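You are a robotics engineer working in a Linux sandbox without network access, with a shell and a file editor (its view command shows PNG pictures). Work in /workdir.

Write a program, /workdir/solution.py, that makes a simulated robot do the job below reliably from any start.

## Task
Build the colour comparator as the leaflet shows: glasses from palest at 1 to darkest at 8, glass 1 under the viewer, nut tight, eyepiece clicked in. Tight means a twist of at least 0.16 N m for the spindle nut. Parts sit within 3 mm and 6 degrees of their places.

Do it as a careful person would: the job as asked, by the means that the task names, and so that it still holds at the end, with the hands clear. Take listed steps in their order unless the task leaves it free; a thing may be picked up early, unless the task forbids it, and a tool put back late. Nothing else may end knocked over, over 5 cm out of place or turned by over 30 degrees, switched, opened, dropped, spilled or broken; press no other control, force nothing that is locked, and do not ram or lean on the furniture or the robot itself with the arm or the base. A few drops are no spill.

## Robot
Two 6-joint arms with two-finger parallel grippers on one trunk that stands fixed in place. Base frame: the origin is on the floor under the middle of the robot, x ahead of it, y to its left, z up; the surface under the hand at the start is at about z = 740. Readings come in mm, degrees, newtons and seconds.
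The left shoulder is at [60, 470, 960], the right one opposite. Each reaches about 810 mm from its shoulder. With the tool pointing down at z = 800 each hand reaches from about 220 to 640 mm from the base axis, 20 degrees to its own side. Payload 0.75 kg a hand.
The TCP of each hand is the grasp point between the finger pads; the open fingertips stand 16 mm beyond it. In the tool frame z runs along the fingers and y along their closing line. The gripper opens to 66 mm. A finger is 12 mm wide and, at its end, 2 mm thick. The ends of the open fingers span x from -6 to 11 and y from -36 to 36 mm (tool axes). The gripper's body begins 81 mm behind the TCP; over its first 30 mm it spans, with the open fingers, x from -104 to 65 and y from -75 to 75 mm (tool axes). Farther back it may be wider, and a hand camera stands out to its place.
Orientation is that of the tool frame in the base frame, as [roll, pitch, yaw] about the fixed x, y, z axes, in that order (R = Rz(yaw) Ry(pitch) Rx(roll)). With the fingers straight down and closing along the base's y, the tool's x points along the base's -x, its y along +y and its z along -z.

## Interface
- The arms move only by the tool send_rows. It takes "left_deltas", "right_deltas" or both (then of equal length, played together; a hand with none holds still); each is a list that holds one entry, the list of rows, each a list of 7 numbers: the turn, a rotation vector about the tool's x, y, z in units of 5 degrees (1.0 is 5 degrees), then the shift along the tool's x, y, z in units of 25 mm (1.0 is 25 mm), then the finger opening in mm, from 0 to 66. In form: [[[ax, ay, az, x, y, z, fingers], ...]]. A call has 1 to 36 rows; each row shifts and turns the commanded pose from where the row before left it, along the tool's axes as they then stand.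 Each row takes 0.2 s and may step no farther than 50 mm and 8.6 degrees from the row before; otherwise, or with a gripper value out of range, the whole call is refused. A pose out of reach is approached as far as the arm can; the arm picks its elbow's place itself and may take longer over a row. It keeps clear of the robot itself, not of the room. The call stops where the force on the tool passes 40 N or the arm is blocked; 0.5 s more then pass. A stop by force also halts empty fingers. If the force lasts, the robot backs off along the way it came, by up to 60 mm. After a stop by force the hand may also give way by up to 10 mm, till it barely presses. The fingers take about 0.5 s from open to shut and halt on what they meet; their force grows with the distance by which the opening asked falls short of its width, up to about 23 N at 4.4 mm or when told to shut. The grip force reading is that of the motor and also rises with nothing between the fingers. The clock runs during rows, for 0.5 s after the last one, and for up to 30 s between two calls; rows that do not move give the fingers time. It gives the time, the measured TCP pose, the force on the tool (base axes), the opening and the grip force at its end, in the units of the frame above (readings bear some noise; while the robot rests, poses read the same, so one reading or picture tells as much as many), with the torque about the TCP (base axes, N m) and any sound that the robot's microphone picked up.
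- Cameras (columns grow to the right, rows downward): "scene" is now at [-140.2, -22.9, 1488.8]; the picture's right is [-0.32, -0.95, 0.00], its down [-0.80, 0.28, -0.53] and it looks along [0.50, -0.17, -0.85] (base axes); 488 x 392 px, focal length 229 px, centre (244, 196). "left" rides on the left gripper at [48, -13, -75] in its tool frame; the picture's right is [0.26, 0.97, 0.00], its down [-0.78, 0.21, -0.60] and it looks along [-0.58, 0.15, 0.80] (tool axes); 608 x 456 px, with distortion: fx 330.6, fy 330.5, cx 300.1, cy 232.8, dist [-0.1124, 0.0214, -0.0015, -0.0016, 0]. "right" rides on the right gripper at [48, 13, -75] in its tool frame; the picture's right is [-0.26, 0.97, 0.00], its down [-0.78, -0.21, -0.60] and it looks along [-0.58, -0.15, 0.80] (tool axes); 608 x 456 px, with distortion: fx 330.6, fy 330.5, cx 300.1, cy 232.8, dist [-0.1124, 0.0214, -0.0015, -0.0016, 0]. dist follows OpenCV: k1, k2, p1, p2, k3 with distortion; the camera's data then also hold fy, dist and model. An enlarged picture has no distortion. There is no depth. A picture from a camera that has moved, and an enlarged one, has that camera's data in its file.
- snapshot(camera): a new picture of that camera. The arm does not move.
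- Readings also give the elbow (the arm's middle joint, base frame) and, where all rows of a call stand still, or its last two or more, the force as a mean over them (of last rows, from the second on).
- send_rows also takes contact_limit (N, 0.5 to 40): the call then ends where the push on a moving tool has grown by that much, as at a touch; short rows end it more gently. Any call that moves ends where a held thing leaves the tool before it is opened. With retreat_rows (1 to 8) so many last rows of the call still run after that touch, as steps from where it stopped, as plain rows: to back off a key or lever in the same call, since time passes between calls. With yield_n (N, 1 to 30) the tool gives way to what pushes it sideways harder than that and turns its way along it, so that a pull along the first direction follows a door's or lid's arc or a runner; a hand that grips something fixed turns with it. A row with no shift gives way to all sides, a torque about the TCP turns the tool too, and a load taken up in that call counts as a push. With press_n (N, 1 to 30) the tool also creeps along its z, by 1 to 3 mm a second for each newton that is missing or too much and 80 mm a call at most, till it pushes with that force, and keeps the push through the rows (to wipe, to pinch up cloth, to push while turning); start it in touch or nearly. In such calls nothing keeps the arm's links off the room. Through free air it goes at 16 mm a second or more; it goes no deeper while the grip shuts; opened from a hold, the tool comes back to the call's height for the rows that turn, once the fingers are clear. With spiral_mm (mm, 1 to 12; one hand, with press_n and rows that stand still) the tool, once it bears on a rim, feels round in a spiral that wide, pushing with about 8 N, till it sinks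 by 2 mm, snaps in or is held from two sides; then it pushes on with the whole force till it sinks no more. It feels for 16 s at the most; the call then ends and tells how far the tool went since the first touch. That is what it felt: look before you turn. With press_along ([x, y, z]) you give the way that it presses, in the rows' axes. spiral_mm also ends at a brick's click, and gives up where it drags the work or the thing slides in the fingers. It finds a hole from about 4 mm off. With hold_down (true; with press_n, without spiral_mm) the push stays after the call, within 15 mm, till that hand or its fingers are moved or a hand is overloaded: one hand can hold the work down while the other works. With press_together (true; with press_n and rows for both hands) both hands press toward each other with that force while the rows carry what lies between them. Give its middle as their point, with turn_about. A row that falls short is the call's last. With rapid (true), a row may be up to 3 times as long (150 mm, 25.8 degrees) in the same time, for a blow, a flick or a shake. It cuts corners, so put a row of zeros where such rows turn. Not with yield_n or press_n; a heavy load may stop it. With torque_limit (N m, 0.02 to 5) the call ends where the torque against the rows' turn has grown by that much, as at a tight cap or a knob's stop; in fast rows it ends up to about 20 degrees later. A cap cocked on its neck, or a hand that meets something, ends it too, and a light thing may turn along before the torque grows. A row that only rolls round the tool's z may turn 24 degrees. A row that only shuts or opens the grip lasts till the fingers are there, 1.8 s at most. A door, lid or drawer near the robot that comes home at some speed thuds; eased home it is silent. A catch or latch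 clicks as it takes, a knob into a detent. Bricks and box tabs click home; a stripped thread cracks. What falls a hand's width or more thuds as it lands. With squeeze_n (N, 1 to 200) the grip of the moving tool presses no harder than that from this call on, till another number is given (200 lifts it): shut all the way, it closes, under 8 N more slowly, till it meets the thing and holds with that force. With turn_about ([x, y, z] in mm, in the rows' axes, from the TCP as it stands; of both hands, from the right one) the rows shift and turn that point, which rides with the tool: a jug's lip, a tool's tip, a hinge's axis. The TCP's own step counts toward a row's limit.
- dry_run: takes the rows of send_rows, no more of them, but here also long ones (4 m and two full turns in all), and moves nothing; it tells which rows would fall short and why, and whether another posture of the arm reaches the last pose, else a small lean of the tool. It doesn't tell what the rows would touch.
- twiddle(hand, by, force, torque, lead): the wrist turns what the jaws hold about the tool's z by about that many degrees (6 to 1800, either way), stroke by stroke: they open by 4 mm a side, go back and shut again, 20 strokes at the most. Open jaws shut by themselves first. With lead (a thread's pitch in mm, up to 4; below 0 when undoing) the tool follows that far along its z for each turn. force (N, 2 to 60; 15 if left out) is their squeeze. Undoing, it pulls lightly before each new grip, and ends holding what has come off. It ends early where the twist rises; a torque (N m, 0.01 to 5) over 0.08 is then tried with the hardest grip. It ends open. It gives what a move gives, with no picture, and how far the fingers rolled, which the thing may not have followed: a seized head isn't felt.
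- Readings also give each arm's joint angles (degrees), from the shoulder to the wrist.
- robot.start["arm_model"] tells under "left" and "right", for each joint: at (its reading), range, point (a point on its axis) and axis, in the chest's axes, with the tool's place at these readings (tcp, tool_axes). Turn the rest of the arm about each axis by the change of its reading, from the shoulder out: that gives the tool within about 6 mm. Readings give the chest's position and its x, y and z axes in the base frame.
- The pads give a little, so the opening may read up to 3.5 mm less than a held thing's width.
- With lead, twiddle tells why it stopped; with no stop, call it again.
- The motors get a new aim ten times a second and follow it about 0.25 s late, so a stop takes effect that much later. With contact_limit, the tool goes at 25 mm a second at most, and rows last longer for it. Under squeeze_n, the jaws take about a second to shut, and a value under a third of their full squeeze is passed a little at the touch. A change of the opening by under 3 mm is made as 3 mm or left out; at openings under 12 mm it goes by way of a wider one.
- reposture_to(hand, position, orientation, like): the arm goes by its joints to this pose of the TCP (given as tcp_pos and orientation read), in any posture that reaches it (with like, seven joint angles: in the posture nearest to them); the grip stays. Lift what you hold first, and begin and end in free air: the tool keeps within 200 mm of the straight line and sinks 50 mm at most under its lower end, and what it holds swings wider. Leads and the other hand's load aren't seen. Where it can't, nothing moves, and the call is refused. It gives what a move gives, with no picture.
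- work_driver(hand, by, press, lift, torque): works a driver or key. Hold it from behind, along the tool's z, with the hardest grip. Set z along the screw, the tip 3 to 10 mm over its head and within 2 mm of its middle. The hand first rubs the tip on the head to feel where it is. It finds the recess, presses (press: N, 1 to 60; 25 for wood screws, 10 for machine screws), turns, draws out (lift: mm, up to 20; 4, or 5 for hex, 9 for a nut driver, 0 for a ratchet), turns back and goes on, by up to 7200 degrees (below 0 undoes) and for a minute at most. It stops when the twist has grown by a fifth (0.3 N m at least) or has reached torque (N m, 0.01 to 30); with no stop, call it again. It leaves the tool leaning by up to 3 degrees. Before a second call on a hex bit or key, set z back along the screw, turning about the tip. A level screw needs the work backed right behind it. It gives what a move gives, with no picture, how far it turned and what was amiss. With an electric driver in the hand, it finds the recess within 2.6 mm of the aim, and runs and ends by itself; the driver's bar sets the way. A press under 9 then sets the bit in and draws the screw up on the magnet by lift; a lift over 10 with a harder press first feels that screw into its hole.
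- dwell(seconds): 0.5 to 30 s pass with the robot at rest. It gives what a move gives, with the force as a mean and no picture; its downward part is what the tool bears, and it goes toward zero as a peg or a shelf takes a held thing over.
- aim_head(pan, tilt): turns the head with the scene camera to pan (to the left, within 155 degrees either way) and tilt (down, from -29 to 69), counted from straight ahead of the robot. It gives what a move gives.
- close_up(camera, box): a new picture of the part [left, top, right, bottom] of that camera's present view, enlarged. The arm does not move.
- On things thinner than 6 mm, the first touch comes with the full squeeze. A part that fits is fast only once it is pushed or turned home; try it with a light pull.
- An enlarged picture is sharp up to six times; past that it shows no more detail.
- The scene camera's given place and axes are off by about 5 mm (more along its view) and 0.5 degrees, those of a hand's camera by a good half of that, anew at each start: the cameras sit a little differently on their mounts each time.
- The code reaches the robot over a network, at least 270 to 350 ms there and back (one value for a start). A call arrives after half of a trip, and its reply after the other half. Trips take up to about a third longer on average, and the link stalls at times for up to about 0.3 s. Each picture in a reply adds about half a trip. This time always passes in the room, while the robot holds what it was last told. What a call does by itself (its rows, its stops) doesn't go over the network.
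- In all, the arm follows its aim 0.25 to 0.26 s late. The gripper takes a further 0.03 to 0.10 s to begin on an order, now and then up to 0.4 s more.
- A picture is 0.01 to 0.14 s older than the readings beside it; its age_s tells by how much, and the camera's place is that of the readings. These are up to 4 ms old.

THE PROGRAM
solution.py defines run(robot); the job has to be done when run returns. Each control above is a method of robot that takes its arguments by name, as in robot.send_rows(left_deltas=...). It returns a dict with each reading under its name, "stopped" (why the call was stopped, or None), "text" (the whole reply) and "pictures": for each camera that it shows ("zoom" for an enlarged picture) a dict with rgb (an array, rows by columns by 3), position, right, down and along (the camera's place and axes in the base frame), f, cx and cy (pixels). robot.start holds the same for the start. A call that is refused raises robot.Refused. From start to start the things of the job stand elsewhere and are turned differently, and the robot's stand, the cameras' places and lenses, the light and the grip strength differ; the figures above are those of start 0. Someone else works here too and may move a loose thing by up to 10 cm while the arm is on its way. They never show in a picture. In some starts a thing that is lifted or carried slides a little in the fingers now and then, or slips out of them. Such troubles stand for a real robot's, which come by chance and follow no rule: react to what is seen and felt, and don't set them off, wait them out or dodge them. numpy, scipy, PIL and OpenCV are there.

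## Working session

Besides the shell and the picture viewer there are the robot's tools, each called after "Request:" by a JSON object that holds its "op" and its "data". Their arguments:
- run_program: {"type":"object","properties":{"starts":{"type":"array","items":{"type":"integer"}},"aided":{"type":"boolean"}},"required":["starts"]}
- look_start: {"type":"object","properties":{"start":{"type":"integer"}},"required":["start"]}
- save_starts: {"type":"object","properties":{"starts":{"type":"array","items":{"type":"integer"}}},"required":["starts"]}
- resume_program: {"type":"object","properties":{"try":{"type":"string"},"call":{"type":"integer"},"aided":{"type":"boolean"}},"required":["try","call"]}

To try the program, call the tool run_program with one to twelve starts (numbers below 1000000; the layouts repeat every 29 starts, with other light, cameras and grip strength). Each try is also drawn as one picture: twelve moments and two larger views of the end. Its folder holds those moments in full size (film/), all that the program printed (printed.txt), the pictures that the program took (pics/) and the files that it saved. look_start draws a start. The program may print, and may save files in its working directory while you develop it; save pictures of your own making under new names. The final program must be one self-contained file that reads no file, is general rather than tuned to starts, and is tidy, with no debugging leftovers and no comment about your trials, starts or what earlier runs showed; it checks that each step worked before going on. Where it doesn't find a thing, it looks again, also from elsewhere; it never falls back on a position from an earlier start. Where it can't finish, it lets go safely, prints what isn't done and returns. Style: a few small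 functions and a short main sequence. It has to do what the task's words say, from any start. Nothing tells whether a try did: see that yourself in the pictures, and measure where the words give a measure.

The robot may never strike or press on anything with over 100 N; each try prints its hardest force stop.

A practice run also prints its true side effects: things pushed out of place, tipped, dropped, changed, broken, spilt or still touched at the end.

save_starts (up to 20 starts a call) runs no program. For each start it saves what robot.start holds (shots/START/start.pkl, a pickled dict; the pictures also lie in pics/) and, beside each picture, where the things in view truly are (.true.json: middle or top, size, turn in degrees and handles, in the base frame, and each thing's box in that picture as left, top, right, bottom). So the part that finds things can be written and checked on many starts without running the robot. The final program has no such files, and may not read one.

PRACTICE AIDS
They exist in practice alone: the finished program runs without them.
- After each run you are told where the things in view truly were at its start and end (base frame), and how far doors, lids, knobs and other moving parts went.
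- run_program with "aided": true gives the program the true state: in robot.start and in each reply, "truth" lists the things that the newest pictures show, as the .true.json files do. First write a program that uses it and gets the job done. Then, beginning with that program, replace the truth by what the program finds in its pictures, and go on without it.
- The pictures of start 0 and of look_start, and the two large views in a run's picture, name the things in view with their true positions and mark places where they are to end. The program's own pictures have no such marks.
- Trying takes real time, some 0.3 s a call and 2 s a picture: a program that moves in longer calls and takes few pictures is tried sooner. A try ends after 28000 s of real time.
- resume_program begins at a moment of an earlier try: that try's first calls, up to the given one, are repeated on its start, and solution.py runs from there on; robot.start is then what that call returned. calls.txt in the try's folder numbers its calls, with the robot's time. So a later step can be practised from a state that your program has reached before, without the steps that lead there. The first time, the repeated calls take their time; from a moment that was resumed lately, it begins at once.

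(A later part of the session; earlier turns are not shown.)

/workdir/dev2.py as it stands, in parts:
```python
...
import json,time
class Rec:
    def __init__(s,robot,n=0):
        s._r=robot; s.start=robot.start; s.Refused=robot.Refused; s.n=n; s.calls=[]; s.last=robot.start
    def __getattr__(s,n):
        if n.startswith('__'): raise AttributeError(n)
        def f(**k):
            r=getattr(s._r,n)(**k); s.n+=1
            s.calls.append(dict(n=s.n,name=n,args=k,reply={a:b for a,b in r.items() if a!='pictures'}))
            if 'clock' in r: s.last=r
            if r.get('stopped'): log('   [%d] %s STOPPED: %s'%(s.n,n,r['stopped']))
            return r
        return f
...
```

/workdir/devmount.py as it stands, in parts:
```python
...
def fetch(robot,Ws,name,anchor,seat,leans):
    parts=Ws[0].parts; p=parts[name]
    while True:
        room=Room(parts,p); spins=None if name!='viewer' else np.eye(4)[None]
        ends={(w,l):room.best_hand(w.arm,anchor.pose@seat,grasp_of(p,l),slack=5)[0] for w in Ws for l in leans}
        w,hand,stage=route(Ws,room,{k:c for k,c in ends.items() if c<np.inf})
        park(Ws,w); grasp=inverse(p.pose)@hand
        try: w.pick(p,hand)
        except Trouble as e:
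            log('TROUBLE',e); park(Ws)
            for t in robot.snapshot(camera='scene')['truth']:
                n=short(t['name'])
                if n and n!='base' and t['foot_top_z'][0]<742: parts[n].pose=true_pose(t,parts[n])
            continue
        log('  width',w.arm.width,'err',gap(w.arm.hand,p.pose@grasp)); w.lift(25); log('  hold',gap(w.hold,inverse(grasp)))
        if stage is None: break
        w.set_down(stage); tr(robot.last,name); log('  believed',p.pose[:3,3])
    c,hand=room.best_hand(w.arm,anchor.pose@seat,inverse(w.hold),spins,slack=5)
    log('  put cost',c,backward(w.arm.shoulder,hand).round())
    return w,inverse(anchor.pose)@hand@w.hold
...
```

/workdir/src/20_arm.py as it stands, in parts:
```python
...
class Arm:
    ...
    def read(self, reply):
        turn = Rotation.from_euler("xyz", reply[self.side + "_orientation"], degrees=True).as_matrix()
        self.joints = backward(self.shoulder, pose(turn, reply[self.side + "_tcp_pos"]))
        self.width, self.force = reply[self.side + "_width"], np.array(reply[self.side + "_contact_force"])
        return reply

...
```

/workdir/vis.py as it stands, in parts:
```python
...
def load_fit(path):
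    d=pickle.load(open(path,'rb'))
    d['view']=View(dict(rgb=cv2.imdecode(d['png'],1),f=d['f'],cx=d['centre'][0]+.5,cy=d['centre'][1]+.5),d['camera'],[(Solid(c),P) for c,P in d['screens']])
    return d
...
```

```bash
cd /workdir && cat runs/029_start0/out.txt | cut -c1-200
```

```text
  route cell right 0 cost 0.0 + 0.0 None
  fit001 cell     share 0.38 n 172 inn [-0.2 -0.9  1.5  0.  -0.7  0. ] sd [4.4 4.7 2.3 0.8 0.8 3.1] 0.1s
TROUBLE the cell is not where it was
  route cell right 0 cost 0.0 + 0.0 None
  fit002 cell     share 0.52 n 172 inn [-0.6 -1.   0.7  0.3 -0.  -0. ] sd [4.4 4.7 2.3 0.8 0.8 3.1] 0.1s
TROUBLE the cell is not where it was
  route cell right 0 cost 0.0 + 0.0 None
  fit003 cell     share 0.41 n 173 inn [-0.4 -1.   1.1  0.1 -0.7  0. ] sd [4.4 4.7 2.3 0.8 0.8 3.1] 0.1s
TROUBLE the cell is not where it was
  route cell right 0 cost 0.0 + 0.0 None
  fit004 cell     share 0.42 n 172 inn [-0.5 -1.1  0.9  0.1 -0.5  0. ] sd [4.4 4.7 2.3 0.8 0.8 3.1] 0.1s
TROUBLE the cell is not where it was
  route cell right 0 cost 0.0 + 0.0 None
  fit005 cell     share 0.43 n 173 inn [-0.3 -1.   0.6  0.2 -0.5  0. ] sd [4.4 4.7 2.3 0.8 0.8 3.1] 0.1s
TROUBLE the cell is not where it was
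  route cell right 0 cost 0.0 + 0.0 None
  fit006 cell     share 0.40 n 173 inn [-0.4 -0.7  1.3  0.1 -0.7  0. ] sd [4.4 4.7 2.3 0.8 0.8 3.1] 0.1s
TROUBLE the cell is not where it was
  route cell right 0 cost 0.0 + 0.0 None
  fit007 cell     share 0.41 n 172 inn [-0.4 -0.9  1.3  0.1 -0.6  0. ] sd [4.4 4.7 2.3 0.8 0.8 3.1] 0.1s
TROUBLE the cell is not where it was
  route cell right 0 cost 0.0 + 0.0 None
  fit008 cell     share 0.38 n 172 inn [-0.4 -1.   1.2  0.1 -0.7  0. ] sd [4.4 4.7 2.3 0.8 0.8 3.1] 0.1s
TROUBLE the cell is not where it was
  route cell right 0 cost 0.0 + 0.0 None
  fit009 cell     share 0.49 n 173 inn [-0.6 -1.1  0.5  0.2 -0.1  0. ] sd [4.4 4.7 2.3 0.8 0.8 3.1] 0.1s
TROUBLE the cell is not where it was
  route cell right 0 cost 0.0 + 0.0 None
  fit010 cell     share 0.42 n 172 inn [-0.5 -0.9  0.9  0.1 -0.6  0. ] sd [4.4 4.7 2.3 0.8 0.8 3.1] 0.1s
TROUBLE the cell is not where it was
  route cell right 0 cost 0.0 + 0.0 None
  fit011 cell     share 0.44 n 172 inn [-0.3 -1.   0.8  0.1 -0.4  0. ] sd [4.4 4.6 2.3 0.8 0.8 3.1] 0.1s
TROUBLE the cell is not where it was
  route cell right 0 cost 0.0 + 0.0 None
  fit012 cell     share 0.40 n 172 inn [-0.6 -0.9  1.1  0.1 -0.6  0. ] sd [4.4 4.7 2.3 0.8 0.8 3.1] 0.1s
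TROUBLE the cell is not where it was
  route cell right 0 cost 0.0 + 0.0 None
  fit013 cell     share 0.47 n 173 inn [-0.5 -1.   0.7  0.2 -0.2  0. ] sd [4.4 4.7 2.3 0.8 0.8 3.1] 0.1s
TROUBLE the cell is not where it was
  route cell right 0 cost 0.0 + 0.0 None
  fit014 cell     share 0.40 n 173 inn [-0.4 -0.9  1.5 -0.1 -0.8 -0. ] sd [4.4 4.7 2.3 0.8 0.8 3.1] 0.1s
TROUBLE the cell is not where it was
  route cell right 0 cost 0.0 + 0.0 None
  fit015 cell     share 0.42 n 173 inn [-0.4 -0.9  1.3  0.1 -0.7  0. ] sd [4.4 4.7 2.3 0.8 0.8 3.1] 0.1s
TROUBLE the cell is not where it was
  route cell right 0 cost 0.0 + 0.0 None
  fit016 cell     share 0.42 n 173 inn [-0.6 -0.9  1.1  0.1 -0.6  0. ] sd [4.4 4.7 2.3 0.8 0.8 3.1] 0.1s
TROUBLE the cell is not where it was
  route cell right 0 cost 0.0 + 0.0 None
  fit017 cell     share 0.50 n 173 inn [-0.5 -1.   0.7  0.3 -0.  -0. ] sd [4.4 4.7 2.3 0.8 0.8 3.1] 0.1s
TROUBLE the cell is not where it was
  route cell right 0 cost 0.0 + 0.0 None
  fit018 cell     share 0.44 n 172 inn [-0.5 -0.9  0.7  0.1 -0.4  0. ] sd [4.4 4.7 2.3 0.8 0.8 3.1] 0.1s
TROUBLE the cell is not where it was
  route cell right 0 cost 0.0 + 0.0 None
  fit019 cell     share 0.41 n 173 inn [-0.4 -1.   1.1  0.  -0.6  0. ] sd [4.4 4.7 2.3 0.8 0.8 3.1] 0.1s
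TROUBLE the cell is not where it was
  route cell right 0 cost 0.0 + 0.0 None
  fit020 cell     share 0.42 n 172 inn [-0.4 -1.1  1.1  0.2 -0.6  0. ] sd [4.4 4.7 2.3 0.8 0.8 3.1] 0.1s
TROUBLE the cell is not where it was
  route cell right 0 cost 0.0 + 0.0 None
  fit021 cell     share 0.40 n 172 inn [-0.7 -1.   1.1 -0.  -0.6  0. ] sd [4.4 4.7 2.3 0.8 0.8 3.1] 0.1s
TROUBLE the cell is not where it was
  route cell right 0 cost 0.0 + 0.0 None
  fit022 cell     share 0.42 n 173 inn [-0.5 -1.   0.6  0.1 -0.5  0. ] sd [4.4 4.7 2.3 0.8 0.8 3.1] 0.1s
TROUBLE the cell is not where it was
  route cell right 0 cost 0.0 + 0.0 None
  fit023 cell     share 0.41 n 172 inn [-0.7 -1.   1.2  0.1 -0.6  0. ] sd [4.4 4.7 2.3 0.8 0.8 3.1] 0.1s
TROUBLE the cell is not where it was
  route cell right 0 cost 0.0 + 0.0 None
  fit024 cell     share 0.41 n 173 inn [-0.6 -0.7  1.   0.1 -0.5  0. ] sd [4.4 4.7 2.3 0.8 0.8 3.1] 0.1s
TROUBLE the cell is not where it was
  route cell right 0 cost 0.0 + 0.0 None
  fit025 cell     share 0.42 n 172 inn [-0.5 -1.   1.2  0.1 -0.6  0. ] sd [4.4 4.7 2.3 0.8 0.8 3.1] 0.1s
TROUBLE the cell is not where it was
  route cell right 0 cost 0.0 + 0.0 None
  fit026 cell     share 0.52 n 172 inn [-0.5 -0.8  0.6  0.2 -0.   0. ] sd [4.4 4.7 2.3 0.8 0.8 3.1] 0.1s
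TROUBLE the cell is not where it was
  route cell right 0 cost 0.0 + 0.0 None
  fit027 cell     share 0.40 n 173 inn [-0.6 -0.9  1.2  0.1 -0.6  0. ] sd [4.4 4.7 2.3 0.8 0.8 3.1] 0.1s
TROUBLE the cell is not where it was
  route cell right 0 cost 0.0 + 0.0 None
  fit028 cell     share 0.56 n 172 inn [-0.4 -0.9  0.7  0.2 -0.   0. ] sd [4.4 4.7 2.3 0.8 0.8 3.1] 0.1s
TROUBLE the cell is not where it was
  route cell right 0 cost 0.0 + 0.0 None
  fit029 cell     share 0.41 n 173 inn [-0.5 -1.   0.3  0.1 -0.6  0. ] sd [4.4 4.7 2.3 0.8 0.8 3.1] 0.1s
TROUBLE the cell is not where it was
  route cell right 0 cost 0.0 + 0.0 None
  fit030 cell     share 0.38 n 173 inn [-0.4 -1.   1.5  0.1 -0.8  0. ] sd [4.4 4.7 2.3 0.8 0.8 3.1] 0.1s
TROUBLE the cell is not where it was
  route cell right 0 cost 0.0 + 0.0 None
  fit031 cell     share 0.55 n 172 inn [-0.5 -1.   0.7  0.2 -0.  -0. ] sd [4.4 4.7 2.3 0.8 0.8 3.1] 0.1s
TROUBLE the cell is not where it was
  route cell right 0 cost 0.0 + 0.0 None
  fit032 cell     share 0.50 n 173 inn [-0.5 -1.   0.5  0.2 -0.1  0. ] sd [4.4 4.7 2.3 0.8 0.8 3.1] 0.1s
TROUBLE the cell is not where it was
  route cell right 0 cost 0.0 + 0.0 None
  fit033 cell     share 0.42 n 173 inn [-0.6 -0.9  1.2  0.1 -0.6  0. ] sd [4.4 4.7 2.3 0.8 0.8 3.1] 0.1s
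TROUBLE the cell is not where it was
  route cell right 0 cost 0.0 + 0.0 None
  fit034 cell     share 0.40 n 172 inn [-0.5 -1.1  1.2  0.1 -0.6  0. ] sd [4.4 4.7 2.3 0.8 0.8 3.1] 0.1s
TROUBLE the cell is not where it was
  route cell right 0 cost 0.0 + 0.0 None
  fit035 cell     share 0.39 n 173 inn [-0.4 -0.9  1.4  0.  -0.7  0. ] sd [4.4 4.7 2.3 0.8 0.8 3.1] 0.1s
TROUBLE the cell is not where it was
  route cell right 0 cost 0.0 + 0.0 None
  fit036 cell     share 0.40 n 173 inn [-0.5 -1.4  1.1  0.  -0.7  0. ] sd [4.4 4.7 2.3 0.8 0.8 3.1] 0.1s
TROUBLE the cell is not where it was
  route cell right 0 cost 0.0 + 0.0 None
  fit037 cell     share 0.39 n 173 inn [-0.5 -1.   1.2  0.1 -0.6  0. ] sd [4.4 4.7 2.3 0.8 0.8 3.1] 0.1s
TROUBLE the cell is not where it was
  route cell right 0 cost 0.0 + 0.0 None
  fit038 cell     share 0.41 n 172 inn [-0.6 -1.   0.8  0.1 -0.5  0. ] sd [4.4 4.7 2.3 0.8 0.8 3.1] 0.1s
TROUBLE the cell is not where it was
  route cell right 0 cost 0.0 + 0.0 None
  fit039 cell     share 0.42 n 171 inn [-0.3 -0.9  0.8  0.1 -0.5  0. ] sd [4.4 4.7 2.2 0.8 0.8 3.1] 0.1s
TROUBLE the cell is not where it was
  route cell right 0 cost 0.0 + 0.0 None
  fit040 cell     share 0.44 n 172 inn [-0.5 -1.   0.9  0.1 -0.5  0. ] sd [4.4 4.7 2.3 0.8 0.8 3.1] 0.1s
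TROUBLE the cell is not where it was
  route cell right 0 cost 0.0 + 0.0 None
  fit041 cell     share 0.47 n 172 inn [-0.5 -1.   0.5  0.2 -0.3  0. ] sd [4.4 4.6 2.3 0.8 0.8 3.1] 0.1s
TROUBLE the cell is not where it was
  route cell right 0 cost 0.0 + 0.0 None
  fit042 cell     share 0.43 n 172 inn [-0.6 -0.9  0.8  0.1 -0.5  0. ] sd [4.4 4.7 2.3 0.8 0.8 3.1] 0.1s
TROUBLE the cell is not where it was
  route cell right 0 cost 0.0 + 0.0 None
  fit043 cell     share 0.38 n 172 inn [-0.4 -0.9  1.4  0.1 -0.7  0. ] sd [4.4 4.7 2.3 0.8 0.8 3.1] 0.1s
TROUBLE the cell is not where it was
  route cell right 0 cost 0.0 + 0.0 None
  fit044 cell     share 0.46 n 172 inn [-0.4 -1.   0.7  0.1 -0.4  0. ] sd [4.4 4.7 2.3 0.8 0.8 3.1] 0.1s
TROUBLE the cell is not where it was
  route cell right 0 cost 0.0 + 0.0 None
  fit045 cell     share 0.42 n 173 inn [-0.7 -0.8  1.   0.2 -0.7  0. ] sd [4.4 4.7 2.3 0.8 0.8 3.1] 0.1s
TROUBLE the cell is not where it was
  route cell right 0 cost 0.0 + 0.0 None
  fit046 cell     share 0.43 n 172 inn [-0.6 -1.   0.7  0.1 -0.4  0. ] sd [4.4 4.7 2.3 0.8 0.8 3.1] 0.1s
TROUBLE the cell is not where it was
  route cell right 0 cost 0.0 + 0.0 None
  fit047 cell     share 0.41 n 173 inn [-0.6 -0.9  1.1  0.1 -0.7  0. ] sd [4.4 4.7 2.3 0.8 0.8 3.1] 0.1s
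TROUBLE the cell is not where it was
  route cell right 0 cost 0.0 + 0.0 None
  fit048 cell     share 0.39 n 172 inn [-0.6 -1.   1.1  0.1 -0.7  0. ] sd [4.4 4.7 2.3 0.8 0.8 3.1] 0.1s
TROUBLE the cell is not where it was
  route cell right 0 cost 0.0 + 0.0 None
  fit049 cell     share 0.40 n 172 inn [-0.5 -1.2  1.3  0.  -0.6  0. ] sd [4.4 4.7 2.3 0.8 0.8 3.1] 0.1s
TROUBLE the cell is not where it was
  route cell right 0 cost 0.0 + 0.0 None
  fit050 cell     share 0.42 n 173 inn [-0.5 -1.   1.1  0.1 -0.7  0. ] sd [4.4 4.7 2.3 0.8 0.8 3.1] 0.1s
TROUBLE the cell is not where it was
  route cell right 0 cost 0.0 + 0.0 None
  fit051 cell     share 0.39 n 172 inn [-0.5 -0.9  1.5  0.  -0.7  0. ] sd [4.4 4.7 2.3 0.8 0.8 3.1] 0.1s
TROUBLE the cell is not where it was
  route cell right 0 cost 0.0 + 0.0 None
  fit052 cell     share 0.38 n 173 inn [-0.6 -1.   1.4  0.1 -0.7  0. ] sd [4.4 4.7 2.3 0.8 0.8 3.1] 0.1s
TROUBLE the cell is not where it was
  route cell right 0 cost 0.0 + 0.0 None
  fit053 cell     share 0.47 n 173 inn [-0.5 -1.   0.9  0.2 -0.2  0. ] sd [4.4 4.7 2.3 0.8 0.8 3.1] 0.1s
TROUBLE the cell is not where it was
  route cell right 0 cost 0.0 + 0.0 None
  fit054 cell     share 0.42 n 172 inn [-0.4 -1.1  0.8  0.1 -0.5  0. ] sd [4.4 4.7 2.3 0.8 0.8 3.1] 0.1s
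TROUBLE the cell is not where it was
  route cell right 0 cost 0.0 + 0.0 None
  fit055 cell     share 0.44 n 172 inn [-0.5 -1.1  0.6  0.2 -0.3  0. ] sd [4.4 4.7 2.3 0.8 0.8 3.1] 0.1s
TROUBLE the cell is not where it was
  route cell right 0 cost 0.0 + 0.0 None
  fit056 cell     share 0.41 n 172 inn [-0.3 -1.1  0.8  0.1 -0.5  0. ] sd [4.4 4.7 2.3 0.8 0.8 3.1] 0.1s
TROUBLE the cell is not where it was
  route cell right 0 cost 0.0 + 0.0 None
  fit057 cell     share 0.43 n 173 inn [-0.3 -0.8  0.7  0.2 -0.4  0. ] sd [4.4 4.7 2.3 0.8 0.8 3.1] 0.1s
TROUBLE the cell is not where it was
  route cell right 0 cost 0.0 + 0.0 None
  fit058 cell     share 0.50 n 173 inn [-0.3 -0.8  0.5  0.3 -0.  -0. ] sd [4.4 4.7 2.3 0.8 0.8 3.1] 0.1s
TROUBLE the cell is not where it was
  route cell right 0 cost 0.0 + 0.0 None
  fit059 cell     share 0.40 n 173 inn [-0.6 -0.9  1.1  0.1 -0.6  0. ] sd [4.4 4.7 2.3 0.8 0.8 3.1] 0.1s
TROUBLE the cell is not where it was
  route cell right 0 cost 0.0 + 0.0 None
  fit060 cell     share 0.42 n 173 inn [-0.5 -0.9  1.1  0.1 -0.6  0. ] sd [4.4 4.7 2.3 0.8 0.8 3.1] 0.1s
TROUBLE the cell is not where it was
  route cell right 0 cost 0.0 + 0.0 None
  fit061 cell     share 0.44 n 172 inn [-0.4 -1.1  0.5  0.1 -0.4  0. ] sd [4.4 4.7 2.3 0.8 0.8 3.1] 0.1s
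TROUBLE the cell is not where it was
  route cell right 0 cost 0.0 + 0.0 None
  fit062 cell     share 0.42 n 173 inn [-0.5 -1.   1.   0.1 -0.6  0. ] sd [4.4 4.7 2.3 0.8 0.8 3.1] 0.1s
TROUBLE the cell is not where it was
  route cell right 0 cost 0.0 + 0.0 None
  fit063 cell     share 0.42 n 172 inn [-0.5 -0.9  1.2  0.1 -0.6  0. ] sd [4.4 4.7 2.3 0.8 0.8 3.1] 0.1s
TROUBLE the cell is not where it was
  route cell right 0 cost 0.0 + 0.0 None
  fit064 cell     share 0.43 n 173 inn [-0.7 -1.   1.1  0.1 -0.5  0. ] sd [4.4 4.7 2.3 0.8 0.8 3.1] 0.1s
TROUBLE the cell is not where it was
  route cell right 0 cost 0.0 + 0.0 None
  fit065 cell     share 0.43 n 172 inn [-0.6 -0.8  1.   0.1 -0.5  0. ] sd [4.4 4.7 2.3 0.8 0.8 3.1] 0.1s
TROUBLE the cell is not where it was
  route cell right 0 cost 0.0 + 0.0 None
  fit066 cell     share 0.52 n 173 inn [-0.5 -1.   0.7  0.2 -0.  -0. ] sd [4.4 4.7 2.3 0.8 0.8 3.1] 0.1s
TROUBLE the cell is not where it was
  route cell right 0 cost 0.0 + 0.0 None
  fit067 cell     share 0.49 n 173 inn [-0.5 -1.1  0.5  0.2 -0.  -0. ] sd [4.4 4.7 2.3 0.8 0.8 3.1] 0.1s
TROUBLE the cell is not where it was
  route cell right 0 cost 0.0 + 0.0 None
  fit068 cell     share 0.44 n 172 inn [-0.5 -1.   0.4  0.2 -0.6  0. ] sd [4.4 4.7 2.3 0.8 0.8 3.1] 0.1s
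TROUBLE the cell is not where it was
  route cell right 0 cost 0.0 + 0.0 None
  fit069 cell     share 0.43 n 172 inn [-0.3 -1.2  0.6  0.1 -0.4  0. ] sd [4.4 4.7 2.3 0.8 0.8 3.1] 0.1s
TROUBLE the cell is not where it was
  route cell right 0 cost 0.0 + 0.0 None
  fit070 cell     share 0.43 n 173 inn [-0.6 -1.   1.1  0.1 -0.5  0. ] sd [4.4 4.7 2.3 0.8 0.8 3.1] 0.1s
TROUBLE the cell is not where it was
  route cell right 0 cost 0.0 + 0.0 None
  fit071 cell     share 0.42 n 172 inn [-0.7 -1.   1.3  0.1 -0.6  0. ] sd [4.4 4.7 2.3 0.8 0.8 3.1] 0.1s
TROUBLE the cell is not where it was
  route cell right 0 cost 0.0 + 0.0 None
  fit072 cell     share 0.45 n 172 inn [-0.6 -1.1  0.5  0.2 -0.5  0. ] sd [4.4 4.7 2.3 0.8 0.8 3.1] 0.1s
TROUBLE the cell is not where it was
  route cell right 0 cost 0.0 + 0.0 None
  fit073 cell     share 0.52 n 172 inn [-0.6 -1.1  0.6  0.3 -0.  -0. ] sd [4.4 4.7 2.3 0.8 0.8 3.1] 0.1s
TROUBLE the cell is not where it was
  route cell right 0 cost 0.0 + 0.0 None
  fit074 cell     share 0.54 n 173 inn [-0.5 -1.   0.7  0.2 -0.  -0. ] sd [4.4 4.7 2.3 0.8 0.8 3.1] 0.1s
TROUBLE the cell is not where it was
  route cell right 0 cost 0.0 + 0.0 None
  fit075 cell     share 0.55 n 172 inn [-0.5 -1.1  0.5  0.2 -0.  -0. ] sd [4.4 4.7 2.3 0.8 0.8 3.1] 0.1s
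TROUBLE the cell is not where it was
  route cell right 0 cost 0.0 + 0.0 None
  fit076 cell     share 0.52 n 172 inn [-0.5 -1.   0.8  0.2 -0.1  0. ] sd [4.4 4.7 2.3 0.8 0.8 3.1] 0.1s
TROUBLE the cell is not where it was
  route cell right 0 cost 0.0 + 0.0 None
  fit077 cell     share 0.44 n 172 inn [-0.5 -0.8  0.8  0.1 -0.5  0. ] sd [4.4 4.7 2.3 0.8 0.8 3.1] 0.1s
TROUBLE the cell is not where it was
  route cell right 0 cost 0.0 + 0.0 None
  fit078 cell     share 0.41 n 173 inn [-0.5 -0.9  1.   0.  -0.5  0. ] sd [4.4 4.7 2.3 0.8 0.8 3.1] 0.1s
TROUBLE the cell is not where it was
  route cell right 0 cost 0.0 + 0.0 None
  fit079 cell     share 0.42 n 173 inn [-0.6 -1.2  1.3  0.1 -0.6  0. ] sd [4.4 4.7 2.3 0.8 0.8 3.1] 0.1s
TROUBLE the cell is not where it was
  route cell right 0 cost 0.0 + 0.0 None
  fit080 cell     share 0.42 n 172 inn [-0.3 -1.1  0.9  0.1 -0.5  0. ] sd [4.4 4.7 2.3 0.8 0.8 3.1] 0.1s
TROUBLE the cell is not where it was
  route cell right 0 cost 0.0 + 0.0 None
  fit081 cell     share 0.40 n 173 inn [-0.4 -1.1  1.   0.1 -0.6  0. ] sd [4.4 4.7 2.3 0.8 0.8 3.1] 0.1s
TROUBLE the cell is not where it was
  route cell right 0 cost 0.0 + 0.0 None
  fit082 cell     share 0.41 n 172 inn [-0.4 -1.   1.1  0.2 -0.6  0. ] sd [4.4 4.7 2.3 0.8 0.8 3.1] 0.1s
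TROUBLE the cell is not where it was
< truncated lines 247-8267 >
...8 3.1] 0.1s
TROUBLE the cell is not where it was
  route cell right 0 cost 0.0 + 0.0 None
  fit2757 cell     share 0.42 n 173 inn [-0.5 -0.7  1.1  0.1 -0.7  0. ] sd [4.5 4.8 2.5 0.8 0.8 3.1] 0.1s
TROUBLE the cell is not where it was
  route cell right 0 cost 0.0 + 0.0 None
  fit2758 cell     share 0.43 n 173 inn [-0.4 -1.2  1.2  0.1 -0.6  0. ] sd [4.5 4.8 2.6 0.8 0.8 3.1] 0.1s
TROUBLE the cell is not where it was
  route cell right 0 cost 0.0 + 0.0 None
  fit2759 cell     share 0.38 n 173 inn [-0.6 -0.9  1.5  0.1 -0.8  0. ] sd [4.5 4.8 2.5 0.8 0.8 3.1] 0.1s
TROUBLE the cell is not where it was
  route cell right 0 cost 0.0 + 0.0 None
  fit2760 cell     share 0.50 n 172 inn [-0.4 -0.9  0.7  0.2 -0.   0. ] sd [4.5 4.8 2.5 0.8 0.8 3.1] 0.1s
TROUBLE the cell is not where it was
  route cell right 0 cost 0.0 + 0.0 None
  fit2761 cell     share 0.40 n 172 inn [-0.6 -0.9  1.2  0.1 -0.6  0. ] sd [4.5 4.8 2.5 0.8 0.8 3.1] 0.1s
TROUBLE the cell is not where it was
  route cell right 0 cost 0.0 + 0.0 None
  fit2762 cell     share 0.43 n 173 inn [-0.5 -1.   0.8  0.1 -0.5  0. ] sd [4.5 4.8 2.5 0.8 0.8 3.1] 0.1s
TROUBLE the cell is not where it was
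  route cell right 0 cost 0.0 + 0.0 None
  fit2763 cell     share 0.41 n 172 inn [-0.3 -0.8  0.9  0.1 -0.5  0. ] sd [4.5 4.8 2.5 0.8 0.8 3.1] 0.1s
TROUBLE the cell is not where it was
  route cell right 0 cost 0.0 + 0.0 None
  fit2764 cell     share 0.39 n 173 inn [-0.4 -1.   1.3 -0.  -0.7  0. ] sd [4.5 4.8 2.5 0.8 0.8 3.1] 0.1s
TROUBLE the cell is not where it was
  route cell right 0 cost 0.0 + 0.0 None
  fit2765 cell     share 0.42 n 173 inn [-0.5 -1.   1.3  0.  -0.7  0. ] sd [4.5 4.8 2.5 0.8 0.8 3.1] 0.1s
TROUBLE the cell is not where it was
  route cell right 0 cost 0.0 + 0.0 None
  fit2766 cell     share 0.41 n 172 inn [-0.4 -0.8  1.1  0.1 -0.6  0. ] sd [4.5 4.8 2.6 0.8 0.8 3.1] 0.1s
TROUBLE the cell is not where it was
  route cell right 0 cost 0.0 + 0.0 None
  fit2767 cell     share 0.39 n 172 inn [-0.8 -0.9  1.3  0.1 -0.7  0. ] sd [4.5 4.8 2.5 0.8 0.8 3.1] 0.1s
TROUBLE the cell is not where it was
  route cell right 0 cost 0.0 + 0.0 None
  fit2768 cell     share 0.44 n 172 inn [-0.6 -1.2  1.4  0.1 -0.7  0. ] sd [4.5 4.8 2.5 0.8 0.8 3.1] 0.1s
TROUBLE the cell is not where it was
  route cell right 0 cost 0.0 + 0.0 None
  fit2769 cell     share 0.38 n 173 inn [-0.5 -0.9  1.5  0.1 -0.8  0. ] sd [4.5 4.8 2.5 0.8 0.8 3.1] 0.1s
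TROUBLE the cell is not where it was
  route cell right 0 cost 0.0 + 0.0 None
  fit2770 cell     share 0.42 n 172 inn [-0.5 -1.3  1.1  0.  -0.6  0. ] sd [4.5 4.8 2.5 0.8 0.8 3.1] 0.1s
TROUBLE the cell is not where it was
  route cell right 0 cost 0.0 + 0.0 None
  fit2771 cell     share 0.50 n 173 inn [-0.6 -1.1  0.6  0.2 -0.  -0. ] sd [4.5 4.8 2.5 0.8 0.8 3.1] 0.1s
TROUBLE the cell is not where it was
  route cell right 0 cost 0.0 + 0.0 None
  fit2772 cell     share 0.42 n 172 inn [-0.5 -1.   1.   0.2 -0.5  0. ] sd [4.5 4.8 2.6 0.8 0.8 3.1] 0.1s
TROUBLE the cell is not where it was
  route cell right 0 cost 0.0 + 0.0 None
  fit2773 cell     share 0.45 n 172 inn [-0.6 -1.1  1.3  0.2 -0.4  0. ] sd [4.5 4.8 2.5 0.8 0.8 3.1] 0.1s
TROUBLE the cell is not where it was
  route cell right 0 cost 0.0 + 0.0 None
  fit2774 cell     share 0.45 n 172 inn [-0.4 -0.9  1.1  0.2 -0.2  0. ] sd [4.5 4.8 2.5 0.8 0.8 3.1] 0.1s
TROUBLE the cell is not where it was
  route cell right 0 cost 0.0 + 0.0 None
  fit2775 cell     share 0.41 n 173 inn [-0.5 -1.2  1.   0.  -0.6  0. ] sd [4.5 4.8 2.5 0.8 0.8 3.1] 0.1s
TROUBLE the cell is not where it was
  route cell right 0 cost 0.0 + 0.0 None
  fit2776 cell     share 0.41 n 173 inn [-0.5 -1.1  1.1  0.1 -0.6  0. ] sd [4.5 4.8 2.6 0.8 0.8 3.1] 0.1s
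TROUBLE the cell is not where it was
  route cell right 0 cost 0.0 + 0.0 None
  fit2777 cell     share 0.40 n 173 inn [-0.5 -1.1  1.   0.1 -0.6  0. ] sd [4.5 4.8 2.5 0.8 0.8 3.1] 0.1s
TROUBLE the cell is not where it was
  route cell right 0 cost 0.0 + 0.0 None
  fit2778 cell     share 0.55 n 172 inn [-0.4 -0.9  0.7  0.3 -0.   0. ] sd [4.5 4.8 2.5 0.8 0.8 3.1] 0.1s
TROUBLE the cell is not where it was
  route cell right 0 cost 0.0 + 0.0 None
  fit2779 cell     share 0.43 n 172 inn [-0.3 -0.9  0.8  0.1 -0.5  0. ] sd [4.5 4.8 2.5 0.8 0.8 3.1] 0.1s
TROUBLE the cell is not where it was
  route cell right 0 cost 0.0 + 0.0 None
  fit2780 cell     share 0.40 n 172 inn [-0.6 -1.   1.6 -0.  -0.7 -0. ] sd [4.5 4.8 2.5 0.8 0.8 3.1] 0.1s
TROUBLE the cell is not where it was
  route cell right 0 cost 0.0 + 0.0 None
  fit2781 cell     share 0.48 n 172 inn [-0.5 -1.   0.8  0.1 -0.4  0. ] sd [4.5 4.8 2.5 0.8 0.8 3.1] 0.1s
TROUBLE the cell is not where it was
  route cell right 0 cost 0.0 + 0.0 None
  fit2782 cell     share 0.45 n 172 inn [-0.4 -0.9  1.1  0.2 -0.6  0. ] sd [4.5 4.8 2.6 0.8 0.8 3.1] 0.1s
TROUBLE the cell is not where it was
  route cell right 0 cost 0.0 + 0.0 None
  fit2783 cell     share 0.42 n 173 inn [-0.6 -0.8  1.1  0.1 -0.6  0. ] sd [4.5 4.8 2.5 0.8 0.8 3.1] 0.1s
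TROUBLE the cell is not where it was
  route cell right 0 cost 0.0 + 0.0 None
  fit2784 cell     share 0.42 n 173 inn [-0.6 -0.9  1.4  0.1 -0.7  0. ] sd [4.5 4.8 2.5 0.8 0.8 3.1] 0.1s
TROUBLE the cell is not where it was
  route cell right 0 cost 0.0 + 0.0 None
  fit2785 cell     share 0.41 n 173 inn [-0.5 -1.1  1.2  0.1 -0.7  0. ] sd [4.5 4.8 2.5 0.8 0.8 3.1] 0.1s
TROUBLE the cell is not where it was
  route cell right 0 cost 0.0 + 0.0 None
  fit2786 cell     share 0.41 n 172 inn [-0.4 -1.   1.4  0.1 -0.6  0. ] sd [4.5 4.8 2.5 0.8 0.8 3.1] 0.1s
TROUBLE the cell is not where it was
  route cell right 0 cost 0.0 + 0.0 None
  fit2787 cell     share 0.47 n 172 inn [-0.5 -1.2  0.5  0.2 -0.4  0. ] sd [4.5 4.8 2.5 0.8 0.8 3.1] 0.1s
TROUBLE the cell is not where it was
  route cell right 0 cost 0.0 + 0.0 None
  fit2788 cell     share 0.58 n 172 inn [-0.3 -0.9  0.6  0.3 -0.  -0. ] sd [4.5 4.8 2.5 0.8 0.8 3.1] 0.1s
TROUBLE the cell is not where it was
  route cell right 0 cost 0.0 + 0.0 None
  fit2789 cell     share 0.43 n 172 inn [-0.5 -1.1  1.3  0.1 -0.6  0. ] sd [4.5 4.8 2.5 0.8 0.8 3.1] 0.1s
TROUBLE the cell is not where it was
  route cell right 0 cost 0.0 + 0.0 None
  fit2790 cell     share 0.38 n 173 inn [-0.5 -1.   1.2  0.1 -0.7  0. ] sd [4.5 4.8 2.6 0.8 0.8 3.1] 0.1s
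TROUBLE the cell is not where it was
  route cell right 0 cost 0.0 + 0.0 None
  fit2791 cell     share 0.41 n 173 inn [-0.4 -1.   1.3 -0.1 -0.7  0. ] sd [4.5 4.8 2.5 0.8 0.8 3.1] 0.1s
TROUBLE the cell is not where it was
  route cell right 0 cost 0.0 + 0.0 None
  fit2792 cell     share 0.40 n 173 inn [-0.4 -0.9  1.   0.1 -0.6  0. ] sd [4.5 4.8 2.5 0.8 0.8 3.1] 0.1s
TROUBLE the cell is not where it was
  route cell right 0 cost 0.0 + 0.0 None
  fit2793 cell     share 0.41 n 172 inn [-0.3 -1.   1.   0.1 -0.5  0. ] sd [4.5 4.8 2.5 0.8 0.8 3.1] 0.1s
TROUBLE the cell is not where it was
  route cell right 0 cost 0.0 + 0.0 None
  fit2794 cell     share 0.41 n 172 inn [-0.6 -1.1  1.2  0.  -0.6  0. ] sd [4.5 4.8 2.5 0.8 0.8 3.1] 0.2s
TROUBLE the cell is not where it was
  route cell right 0 cost 0.0 + 0.0 None
  fit2795 cell     share 0.41 n 172 inn [-0.5 -1.1  1.3  0.1 -0.6  0. ] sd [4.5 4.8 2.5 0.8 0.8 3.1] 0.1s
TROUBLE the cell is not where it was
  route cell right 0 cost 0.0 + 0.0 None
  fit2796 cell     share 0.42 n 172 inn [-0.3 -1.   0.8  0.1 -0.5  0. ] sd [4.5 4.8 2.5 0.8 0.8 3.1] 0.1s
TROUBLE the cell is not where it was
  route cell right 0 cost 0.0 + 0.0 None
  fit2797 cell     share 0.43 n 172 inn [-0.5 -0.9  1.2  0.1 -0.5  0. ] sd [4.5 4.8 2.5 0.8 0.8 3.1] 0.1s
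TROUBLE the cell is not where it was
  route cell right 0 cost 0.0 + 0.0 None
  fit2798 cell     share 0.41 n 172 inn [-0.4 -0.9  1.1  0.  -0.6  0. ] sd [4.5 4.8 2.5 0.8 0.8 3.1] 0.1s
TROUBLE the cell is not where it was
  route cell right 0 cost 0.0 + 0.0 None
  fit2799 cell     share 0.41 n 172 inn [-0.4 -1.   1.1  0.1 -0.6  0. ] sd [4.5 4.8 2.5 0.8 0.8 3.1] 0.1s
TROUBLE the cell is not where it was
  route cell right 0 cost 0.0 + 0.0 None
  fit2800 cell     share 0.38 n 172 inn [-0.5 -1.   1.5  0.  -0.8  0. ] sd [4.5 4.8 2.5 0.8 0.8 3.1] 0.1s
TROUBLE the cell is not where it was
  route cell right 0 cost 0.0 + 0.0 None
  fit2801 cell     share 0.41 n 172 inn [-0.4 -1.   1.1  0.  -0.6  0. ] sd [4.5 4.8 2.5 0.8 0.8 3.1] 0.1s
TROUBLE the cell is not where it was
  route cell right 0 cost 0.0 + 0.0 None
  fit2802 cell     share 0.43 n 173 inn [-0.6 -1.2  0.3  0.1 -0.6  0. ] sd [4.5 4.8 2.5 0.8 0.8 3.1] 0.1s
TROUBLE the cell is not where it was
  route cell right 0 cost 0.0 + 0.0 None
  fit2803 cell     share 0.40 n 172 inn [-0.5 -1.   1.2  0.1 -0.6  0. ] sd [4.5 4.8 2.5 0.8 0.8 3.1] 0.1s
TROUBLE the cell is not where it was
  route cell right 0 cost 0.0 + 0.0 None
  fit2804 cell     share 0.43 n 173 inn [-0.5 -1.   1.2  0.1 -0.6  0. ] sd [4.5 4.8 2.5 0.8 0.8 3.1] 0.1s
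TROUBLE the cell is not where it was
  route cell right 0 cost 0.0 + 0.0 None
  fit2805 cell     share 0.45 n 172 inn [-0.6 -1.1  0.8  0.2 -0.5  0. ] sd [4.5 4.8 2.6 0.8 0.8 3.1] 0.1s
TROUBLE the cell is not where it was
  route cell right 0 cost 0.0 + 0.0 None
  fit2806 cell     share 0.42 n 173 inn [-0.5 -1.1  1.5  0.1 -0.7  0. ] sd [4.5 4.8 2.5 0.8 0.8 3.1] 0.1s
TROUBLE the cell is not where it was
  route cell right 0 cost 0.0 + 0.0 None
  fit2807 cell     share 0.43 n 173 inn [-0.5 -1.   1.2  0.1 -0.5  0. ] sd [4.5 4.8 2.6 0.8 0.8 3.1] 0.1s
TROUBLE the cell is not where it was
  route cell right 0 cost 0.0 + 0.0 None
  fit2808 cell     share 0.40 n 172 inn [-0.3 -0.8  1.3  0.1 -0.7  0. ] sd [4.5 4.8 2.6 0.8 0.8 3.1] 0.1s
TROUBLE the cell is not where it was
  route cell right 0 cost 0.0 + 0.0 None
  fit2809 cell     share 0.41 n 172 inn [-0.5 -1.1  0.7  0.1 -0.5  0. ] sd [4.5 4.8 2.5 0.8 0.8 3.1] 0.1s
TROUBLE the cell is not where it was
  route cell right 0 cost 0.0 + 0.0 None
  fit2810 cell     share 0.45 n 172 inn [-0.4 -1.2  1.   0.  -0.5  0. ] sd [4.5 4.8 2.6 0.8 0.8 3.1] 0.1s
TROUBLE the cell is not where it was
  route cell right 0 cost 0.0 + 0.0 None
  fit2811 cell     share 0.43 n 172 inn [-0.5 -0.9  1.   0.1 -0.6  0. ] sd [4.5 4.8 2.5 0.8 0.8 3.1] 0.1s
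TROUBLE the cell is not where it was
  route cell right 0 cost 0.0 + 0.0 None
  fit2812 cell     share 0.45 n 172 inn [-0.3 -0.9  0.7  0.1 -0.3  0. ] sd [4.5 4.8 2.5 0.8 0.8 3.1] 0.1s
TROUBLE the cell is not where it was
  route cell right 0 cost 0.0 + 0.0 None
  fit2813 cell     share 0.44 n 172 inn [-0.6 -0.9  1.1  0.1 -0.5  0. ] sd [4.5 4.8 2.5 0.8 0.8 3.1] 0.1s
TROUBLE the cell is not where it was
  route cell right 0 cost 0.0 + 0.0 None
  fit2814 cell     share 0.41 n 172 inn [-0.4 -1.2  1.3 -0.  -0.6  0. ] sd [4.5 4.8 2.5 0.8 0.8 3.1] 0.1s
TROUBLE the cell is not where it was
  route cell right 0 cost 0.0 + 0.0 None
  fit2815 cell     share 0.44 n 172 inn [-0.4 -1.1  1.   0.1 -0.5  0. ] sd [4.5 4.8 2.5 0.8 0.8 3.1] 0.1s
TROUBLE the cell is not where it was
  route cell right 0 cost 0.0 + 0.0 None
  fit2816 cell     share 0.42 n 172 inn [-0.6 -0.9  0.9  0.1 -0.4  0. ] sd [4.5 4.8 2.5 0.8 0.8 3.1] 0.1s
TROUBLE the cell is not where it was
  route cell right 0 cost 0.0 + 0.0 None
  fit2817 cell     share 0.57 n 172 inn [-0.4 -0.9  0.6  0.3 -0.1 -0. ] sd [4.5 4.8 2.5 0.8 0.8 3.1] 0.1s
TROUBLE the cell is not where it was
  route cell right 0 cost 0.0 + 0.0 None
  fit2818 cell     share 0.40 n 172 inn [-0.5 -1.   0.9  0.1 -0.6  0. ] sd [4.5 4.8 2.5 0.8 0.8 3.1] 0.1s
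TROUBLE the cell is not where it was
  route cell right 0 cost 0.0 + 0.0 None
  fit2819 cell     share 0.41 n 172 inn [-0.5 -0.9  0.9  0.1 -0.6  0. ] sd [4.5 4.8 2.5 0.8 0.8 3.1] 0.1s
TROUBLE the cell is not where it was
  route cell right 0 cost 0.0 + 0.0 None
  fit2820 cell     share 0.49 n 172 inn [-0.4 -1.   0.9  0.2 -0.3  0. ] sd [4.5 4.8 2.5 0.8 0.8 3.1] 0.1s
TROUBLE the cell is not where it was
  route cell right 0 cost 0.0 + 0.0 None
  fit2821 cell     share 0.51 n 172 inn [-0.7 -1.1  0.9  0.2 -0.2  0. ] sd [4.5 4.8 2.5 0.8 0.8 3.1] 0.1s
TROUBLE the cell is not where it was
  route cell right 0 cost 0.0 + 0.0 None
  fit2822 cell     share 0.40 n 173 inn [-0.6 -1.1  1.1  0.1 -0.6  0. ] sd [4.5 4.8 2.5 0.8 0.8 3.1] 0.1s
TROUBLE the cell is not where it was
  route cell right 0 cost 0.0 + 0.0 None
  fit2823 cell     share 0.40 n 172 inn [-0.8 -1.   1.   0.  -0.6  0. ] sd [4.5 4.8 2.5 0.8 0.8 3.1] 0.1s
TROUBLE the cell is not where it was
  route cell right 0 cost 0.0 + 0.0 None
  fit2824 cell     share 0.45 n 173 inn [-0.7 -0.9  1.2  0.1 -0.8  0. ] sd [4.5 4.8 2.5 0.8 0.8 3.1] 0.1s
TROUBLE the cell is not where it was
  route cell right 0 cost 0.0 + 0.0 None
  fit2825 cell     share 0.37 n 173 inn [-0.6 -0.9  1.3  0.1 -0.7  0. ] sd [4.5 4.8 2.5 0.8 0.8 3.1] 0.1s
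TROUBLE the cell is not where it was
  route cell right 0 cost 0.0 + 0.0 None
  fit2826 cell     share 0.43 n 172 inn [-0.4 -1.1  1.   0.1 -0.6  0. ] sd [4.5 4.8 2.6 0.8 0.8 3.1] 0.1s
TROUBLE the cell is not where it was
  route cell right 0 cost 0.0 + 0.0 None
  fit2827 cell     share 0.41 n 172 inn [-0.6 -0.8  1.   0.1 -0.5  0. ] sd [4.5 4.8 2.5 0.8 0.8 3.1] 0.1s
TROUBLE the cell is not where it was
  route cell right 0 cost 0.0 + 0.0 None
  fit2828 cell     share 0.38 n 172 inn [-0.5 -0.8  1.   0.1 -0.5  0. ] sd [4.5 4.8 2.5 0.8 0.8 3.1] 0.1s
TROUBLE the cell is not where it was
  route cell right 0 cost 0.0 + 0.0 None
  fit2829 cell     share 0.42 n 172 inn [-0.4 -0.8  1.2 -0.  -0.6  0. ] sd [4.5 4.8 2.5 0.8 0.8 3.1] 0.1s
TROUBLE the cell is not where it was
  route cell right 0 cost 0.0 + 0.0 None
  fit2830 cell     share 0.38 n 172 inn [-0.5 -1.   1.4  0.  -0.7  0. ] sd [4.5 4.8 2.5 0.8 0.8 3.1] 0.1s
TROUBLE the cell is not where it was
  route cell right 0 cost 0.0 + 0.0 None
  fit2831 cell     share 0.40 n 172 inn [-0.5 -0.9  1.1  0.1 -0.6  0. ] sd [4.5 4.8 2.5 0.8 0.8 3.1] 0.1s
TROUBLE the cell is not where it was
  route cell right 0 cost 0.0 + 0.0 None
  fit2832 cell     share 0.42 n 172 inn [-0.4 -1.   1.   0.1 -0.5  0. ] sd [4.5 4.8 2.5 0.8 0.8 3.1] 0.1s
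TROUBLE the cell is not where it was
  route cell right 0 cost 0.0 + 0.0 None
  fit2833 cell     share 0.39 n 172 inn [-0.6 -0.8  1.3  0.  -0.7  0. ] sd [4.5 4.8 2.5 0.8 0.8 3.1] 0.1s
TROUBLE the cell is not where it was
  route cell right 0 cost 0.0 + 0.0 None
  fit2834 cell     share 0.45 n 172 inn [-0.4 -1.   0.4  0.1 -0.3  0. ] sd [4.5 4.8 2.6 0.8 0.8 3.1] 0.1s
TROUBLE the cell is not where it was
  route cell right 0 cost 0.0 + 0.0 None
  fit2835 cell     share 0.44 n 172 inn [-0.6 -0.9  0.9  0.1 -0.5  0. ] sd [4.5 4.8 2.5 0.8 0.8 3.1] 0.1s
TROUBLE the cell is not where it was
  route cell right 0 cost 0.0 + 0.0 None
  fit2836 cell     share 0.41 n 172 inn [-0.1 -1.   0.8  0.1 -0.6  0. ] sd [4.5 4.8 2.5 0.8 0.8 3.1] 0.1s
TROUBLE the cell is not where it was
  route cell right 0 cost 0.0 + 0.0 None
  fit2837 cell     share 0.40 n 173 inn [-0.5 -1.1  0.8  0.1 -0.4  0. ] sd [4.5 4.8 2.5 0.8 0.8 3.1] 0.1s
TROUBLE the cell is not where it was
  route cell right 0 cost 0.0 + 0.0 None
```

```bash
cd /workdir && du -sh runs/029_start0 && df -h . | tail -1 && mkdir -p tmp/k && cp runs/029_start0/fit00[1-4].* tmp/k/ && rm -rf runs/029_start0/fit* runs/029_start0/pics
python - <<'EOF'
s=open('dev2.py').read()
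s=s.replace("class Rec:","LIMIT=dict(seconds=900,calls=700)\nclass Watchdog(BaseException): pass\nclass Rec:")
s=s.replace("s.last=robot.start\n","s.last=robot.start; s.t0=time.time()\n")
s=s.replace("        def f(**k):\n","        def f(**k):\n            if time.time()-s.t0>LIMIT['seconds'] or len(s.calls)>LIMIT['calls']: raise Watchdog('out of time')\n")
open('dev2.py','w').write(s)
s=open('devmount.py').read()
s=s.replace("    while True:\n","    for _ in range(4):\n")
open('devmount.py','w').write(s)
EOF
grep -n "Watchdog" dev2.py
```

```text
2.7G	runs/029_start0
/dev/vda        252G  4.8G   77G   6% /
6:class Watchdog(BaseException): pass
13:            if time.time()-s.t0>LIMIT['seconds'] or len(s.calls)>LIMIT['calls']: raise Watchdog('out of time')
```

View /workdir/tmp/k/fit002.jpg

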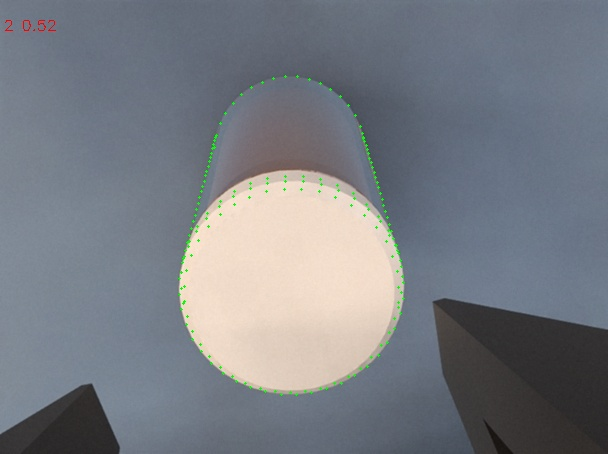

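```bash
cd /workdir && cat dims.py | head -40; ls runs/004_start0/pics | grep png | head -70 | tr '\n' ' '; cat > tmp/a.py <<'EOF'
from dev2 import *
d=load_fit('tmp/k/fit002.pkl'); v=d['view']; print(v.camera, d['T'][:3,3], v.f)
cv2.imwrite('tmp/m.png',cv2.resize(v.rgb[50:410,150:430,::-1],None,fx=2.2,fy=2.2,interpolation=cv2.INTER_CUBIC))
EOF
python - < tmp/a.py
```

```text
import sys; sys.path.insert(0,'/workdir')
from dev2 import *
from scipy.optimize import least_squares
def loadview(path,screens=()):
    p=json.load(open(path+'.json')); p['rgb']=cv2.imread(path+'.png')[:,:,::-1].copy(); p=undist(p)
    return View(p,camera_pose(p),screens)
def dims(make,g,free,items,spans=(5,4,3,2.5,2,2),tilt=1.0):
    """items: [view,T]; optimises named dimensions and the poses"""
    g=dict(g); T0=[T for _,T in items]
    for span in spans:
        A=[];b=[]; n=len(free)+6*len(items); shares=[]
        for k,(v,T) in enumerate(items):
            sh=make(**g); P,px,nr=v.outline(sh,T); off,ok=v.edges(px,nr,span); shares.append(np.mean(ok&(abs(off)<1)))
            J=np.zeros((len(P),n))
            for i,f in enumerate(free):
                P2,_=make(**dict(g,**{f:g[f]+.01})).outline(apply(inverse(T),v.camera[:3,3])); P2=apply(T,P2)
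                near=norm(P2[None]-P[:,None],axis=2).argmin(1); good=norm(P2[near]-P,axis=1)<.05
                J[:,i]=np.where(good,((v.pixels(P2[near])-px)*nr).sum(1)*100,0)
            for i in range(6): J[:,len(free)+6*k+i]=((v.pixels(apply(nudged(T,np.eye(6)[i]*.01)@inverse(T),P))-px)*nr).sum(1)*100
            w=ok/np.sqrt(1+(off/(.35*span))**2); A.append(J*w[:,None]); b.append(off*w)
            pr=np.zeros((6,n)); W=1/np.array([20,20,20,tilt,tilt,3]); pr[:,len(free)+6*k:][:,:6]=np.diag(W); A.append(pr); b.append(W*gap(T0[k],T))
        A.append(np.eye(n)[:len(free)]*.7); b.append(np.zeros(len(free)))
        x=np.linalg.lstsq(np.vstack(A),np.hstack(b),rcond=None)[0]
        for i,f in enumerate(free): g[f]=float(g[f]+x[i])
        for k,it in enumerate(items): it[1]=nudged(it[1],x[len(free)+6*k:][:6])
    print({k:round(x,2) for k,x in g.items()},np.round(shares,2))
    return g
000_left.png 000_right.png 000_scene.png 003_left.png 004_zoom.png 007_left.png 008_zoom.png 010_left.png 011_zoom.png 014_left.png 015_zoom.png 019_right.png 020_zoom.png 022_right.png 023_zoom.png 026_right.png 027_zoom.png 029_right.png 030_zoom.png 033_right.png 034_zoom.png 036_right.png 037_zoom.png 040_right.png 041_zoom.png 043_right.png 044_zoom.png 047_right.png 048_zoom.png 050_right.png 051_zoom.png 054_right.png 055_zoom.png [[   0.26    0.77    0.58  270.1 ]
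 [   0.97   -0.21   -0.16 -105.16]
 [  -0.      0.6    -0.8   931.61]
 [   0.      0.      0.      1.  ]] [ 318.44 -115.97  740.71] 833.8
```

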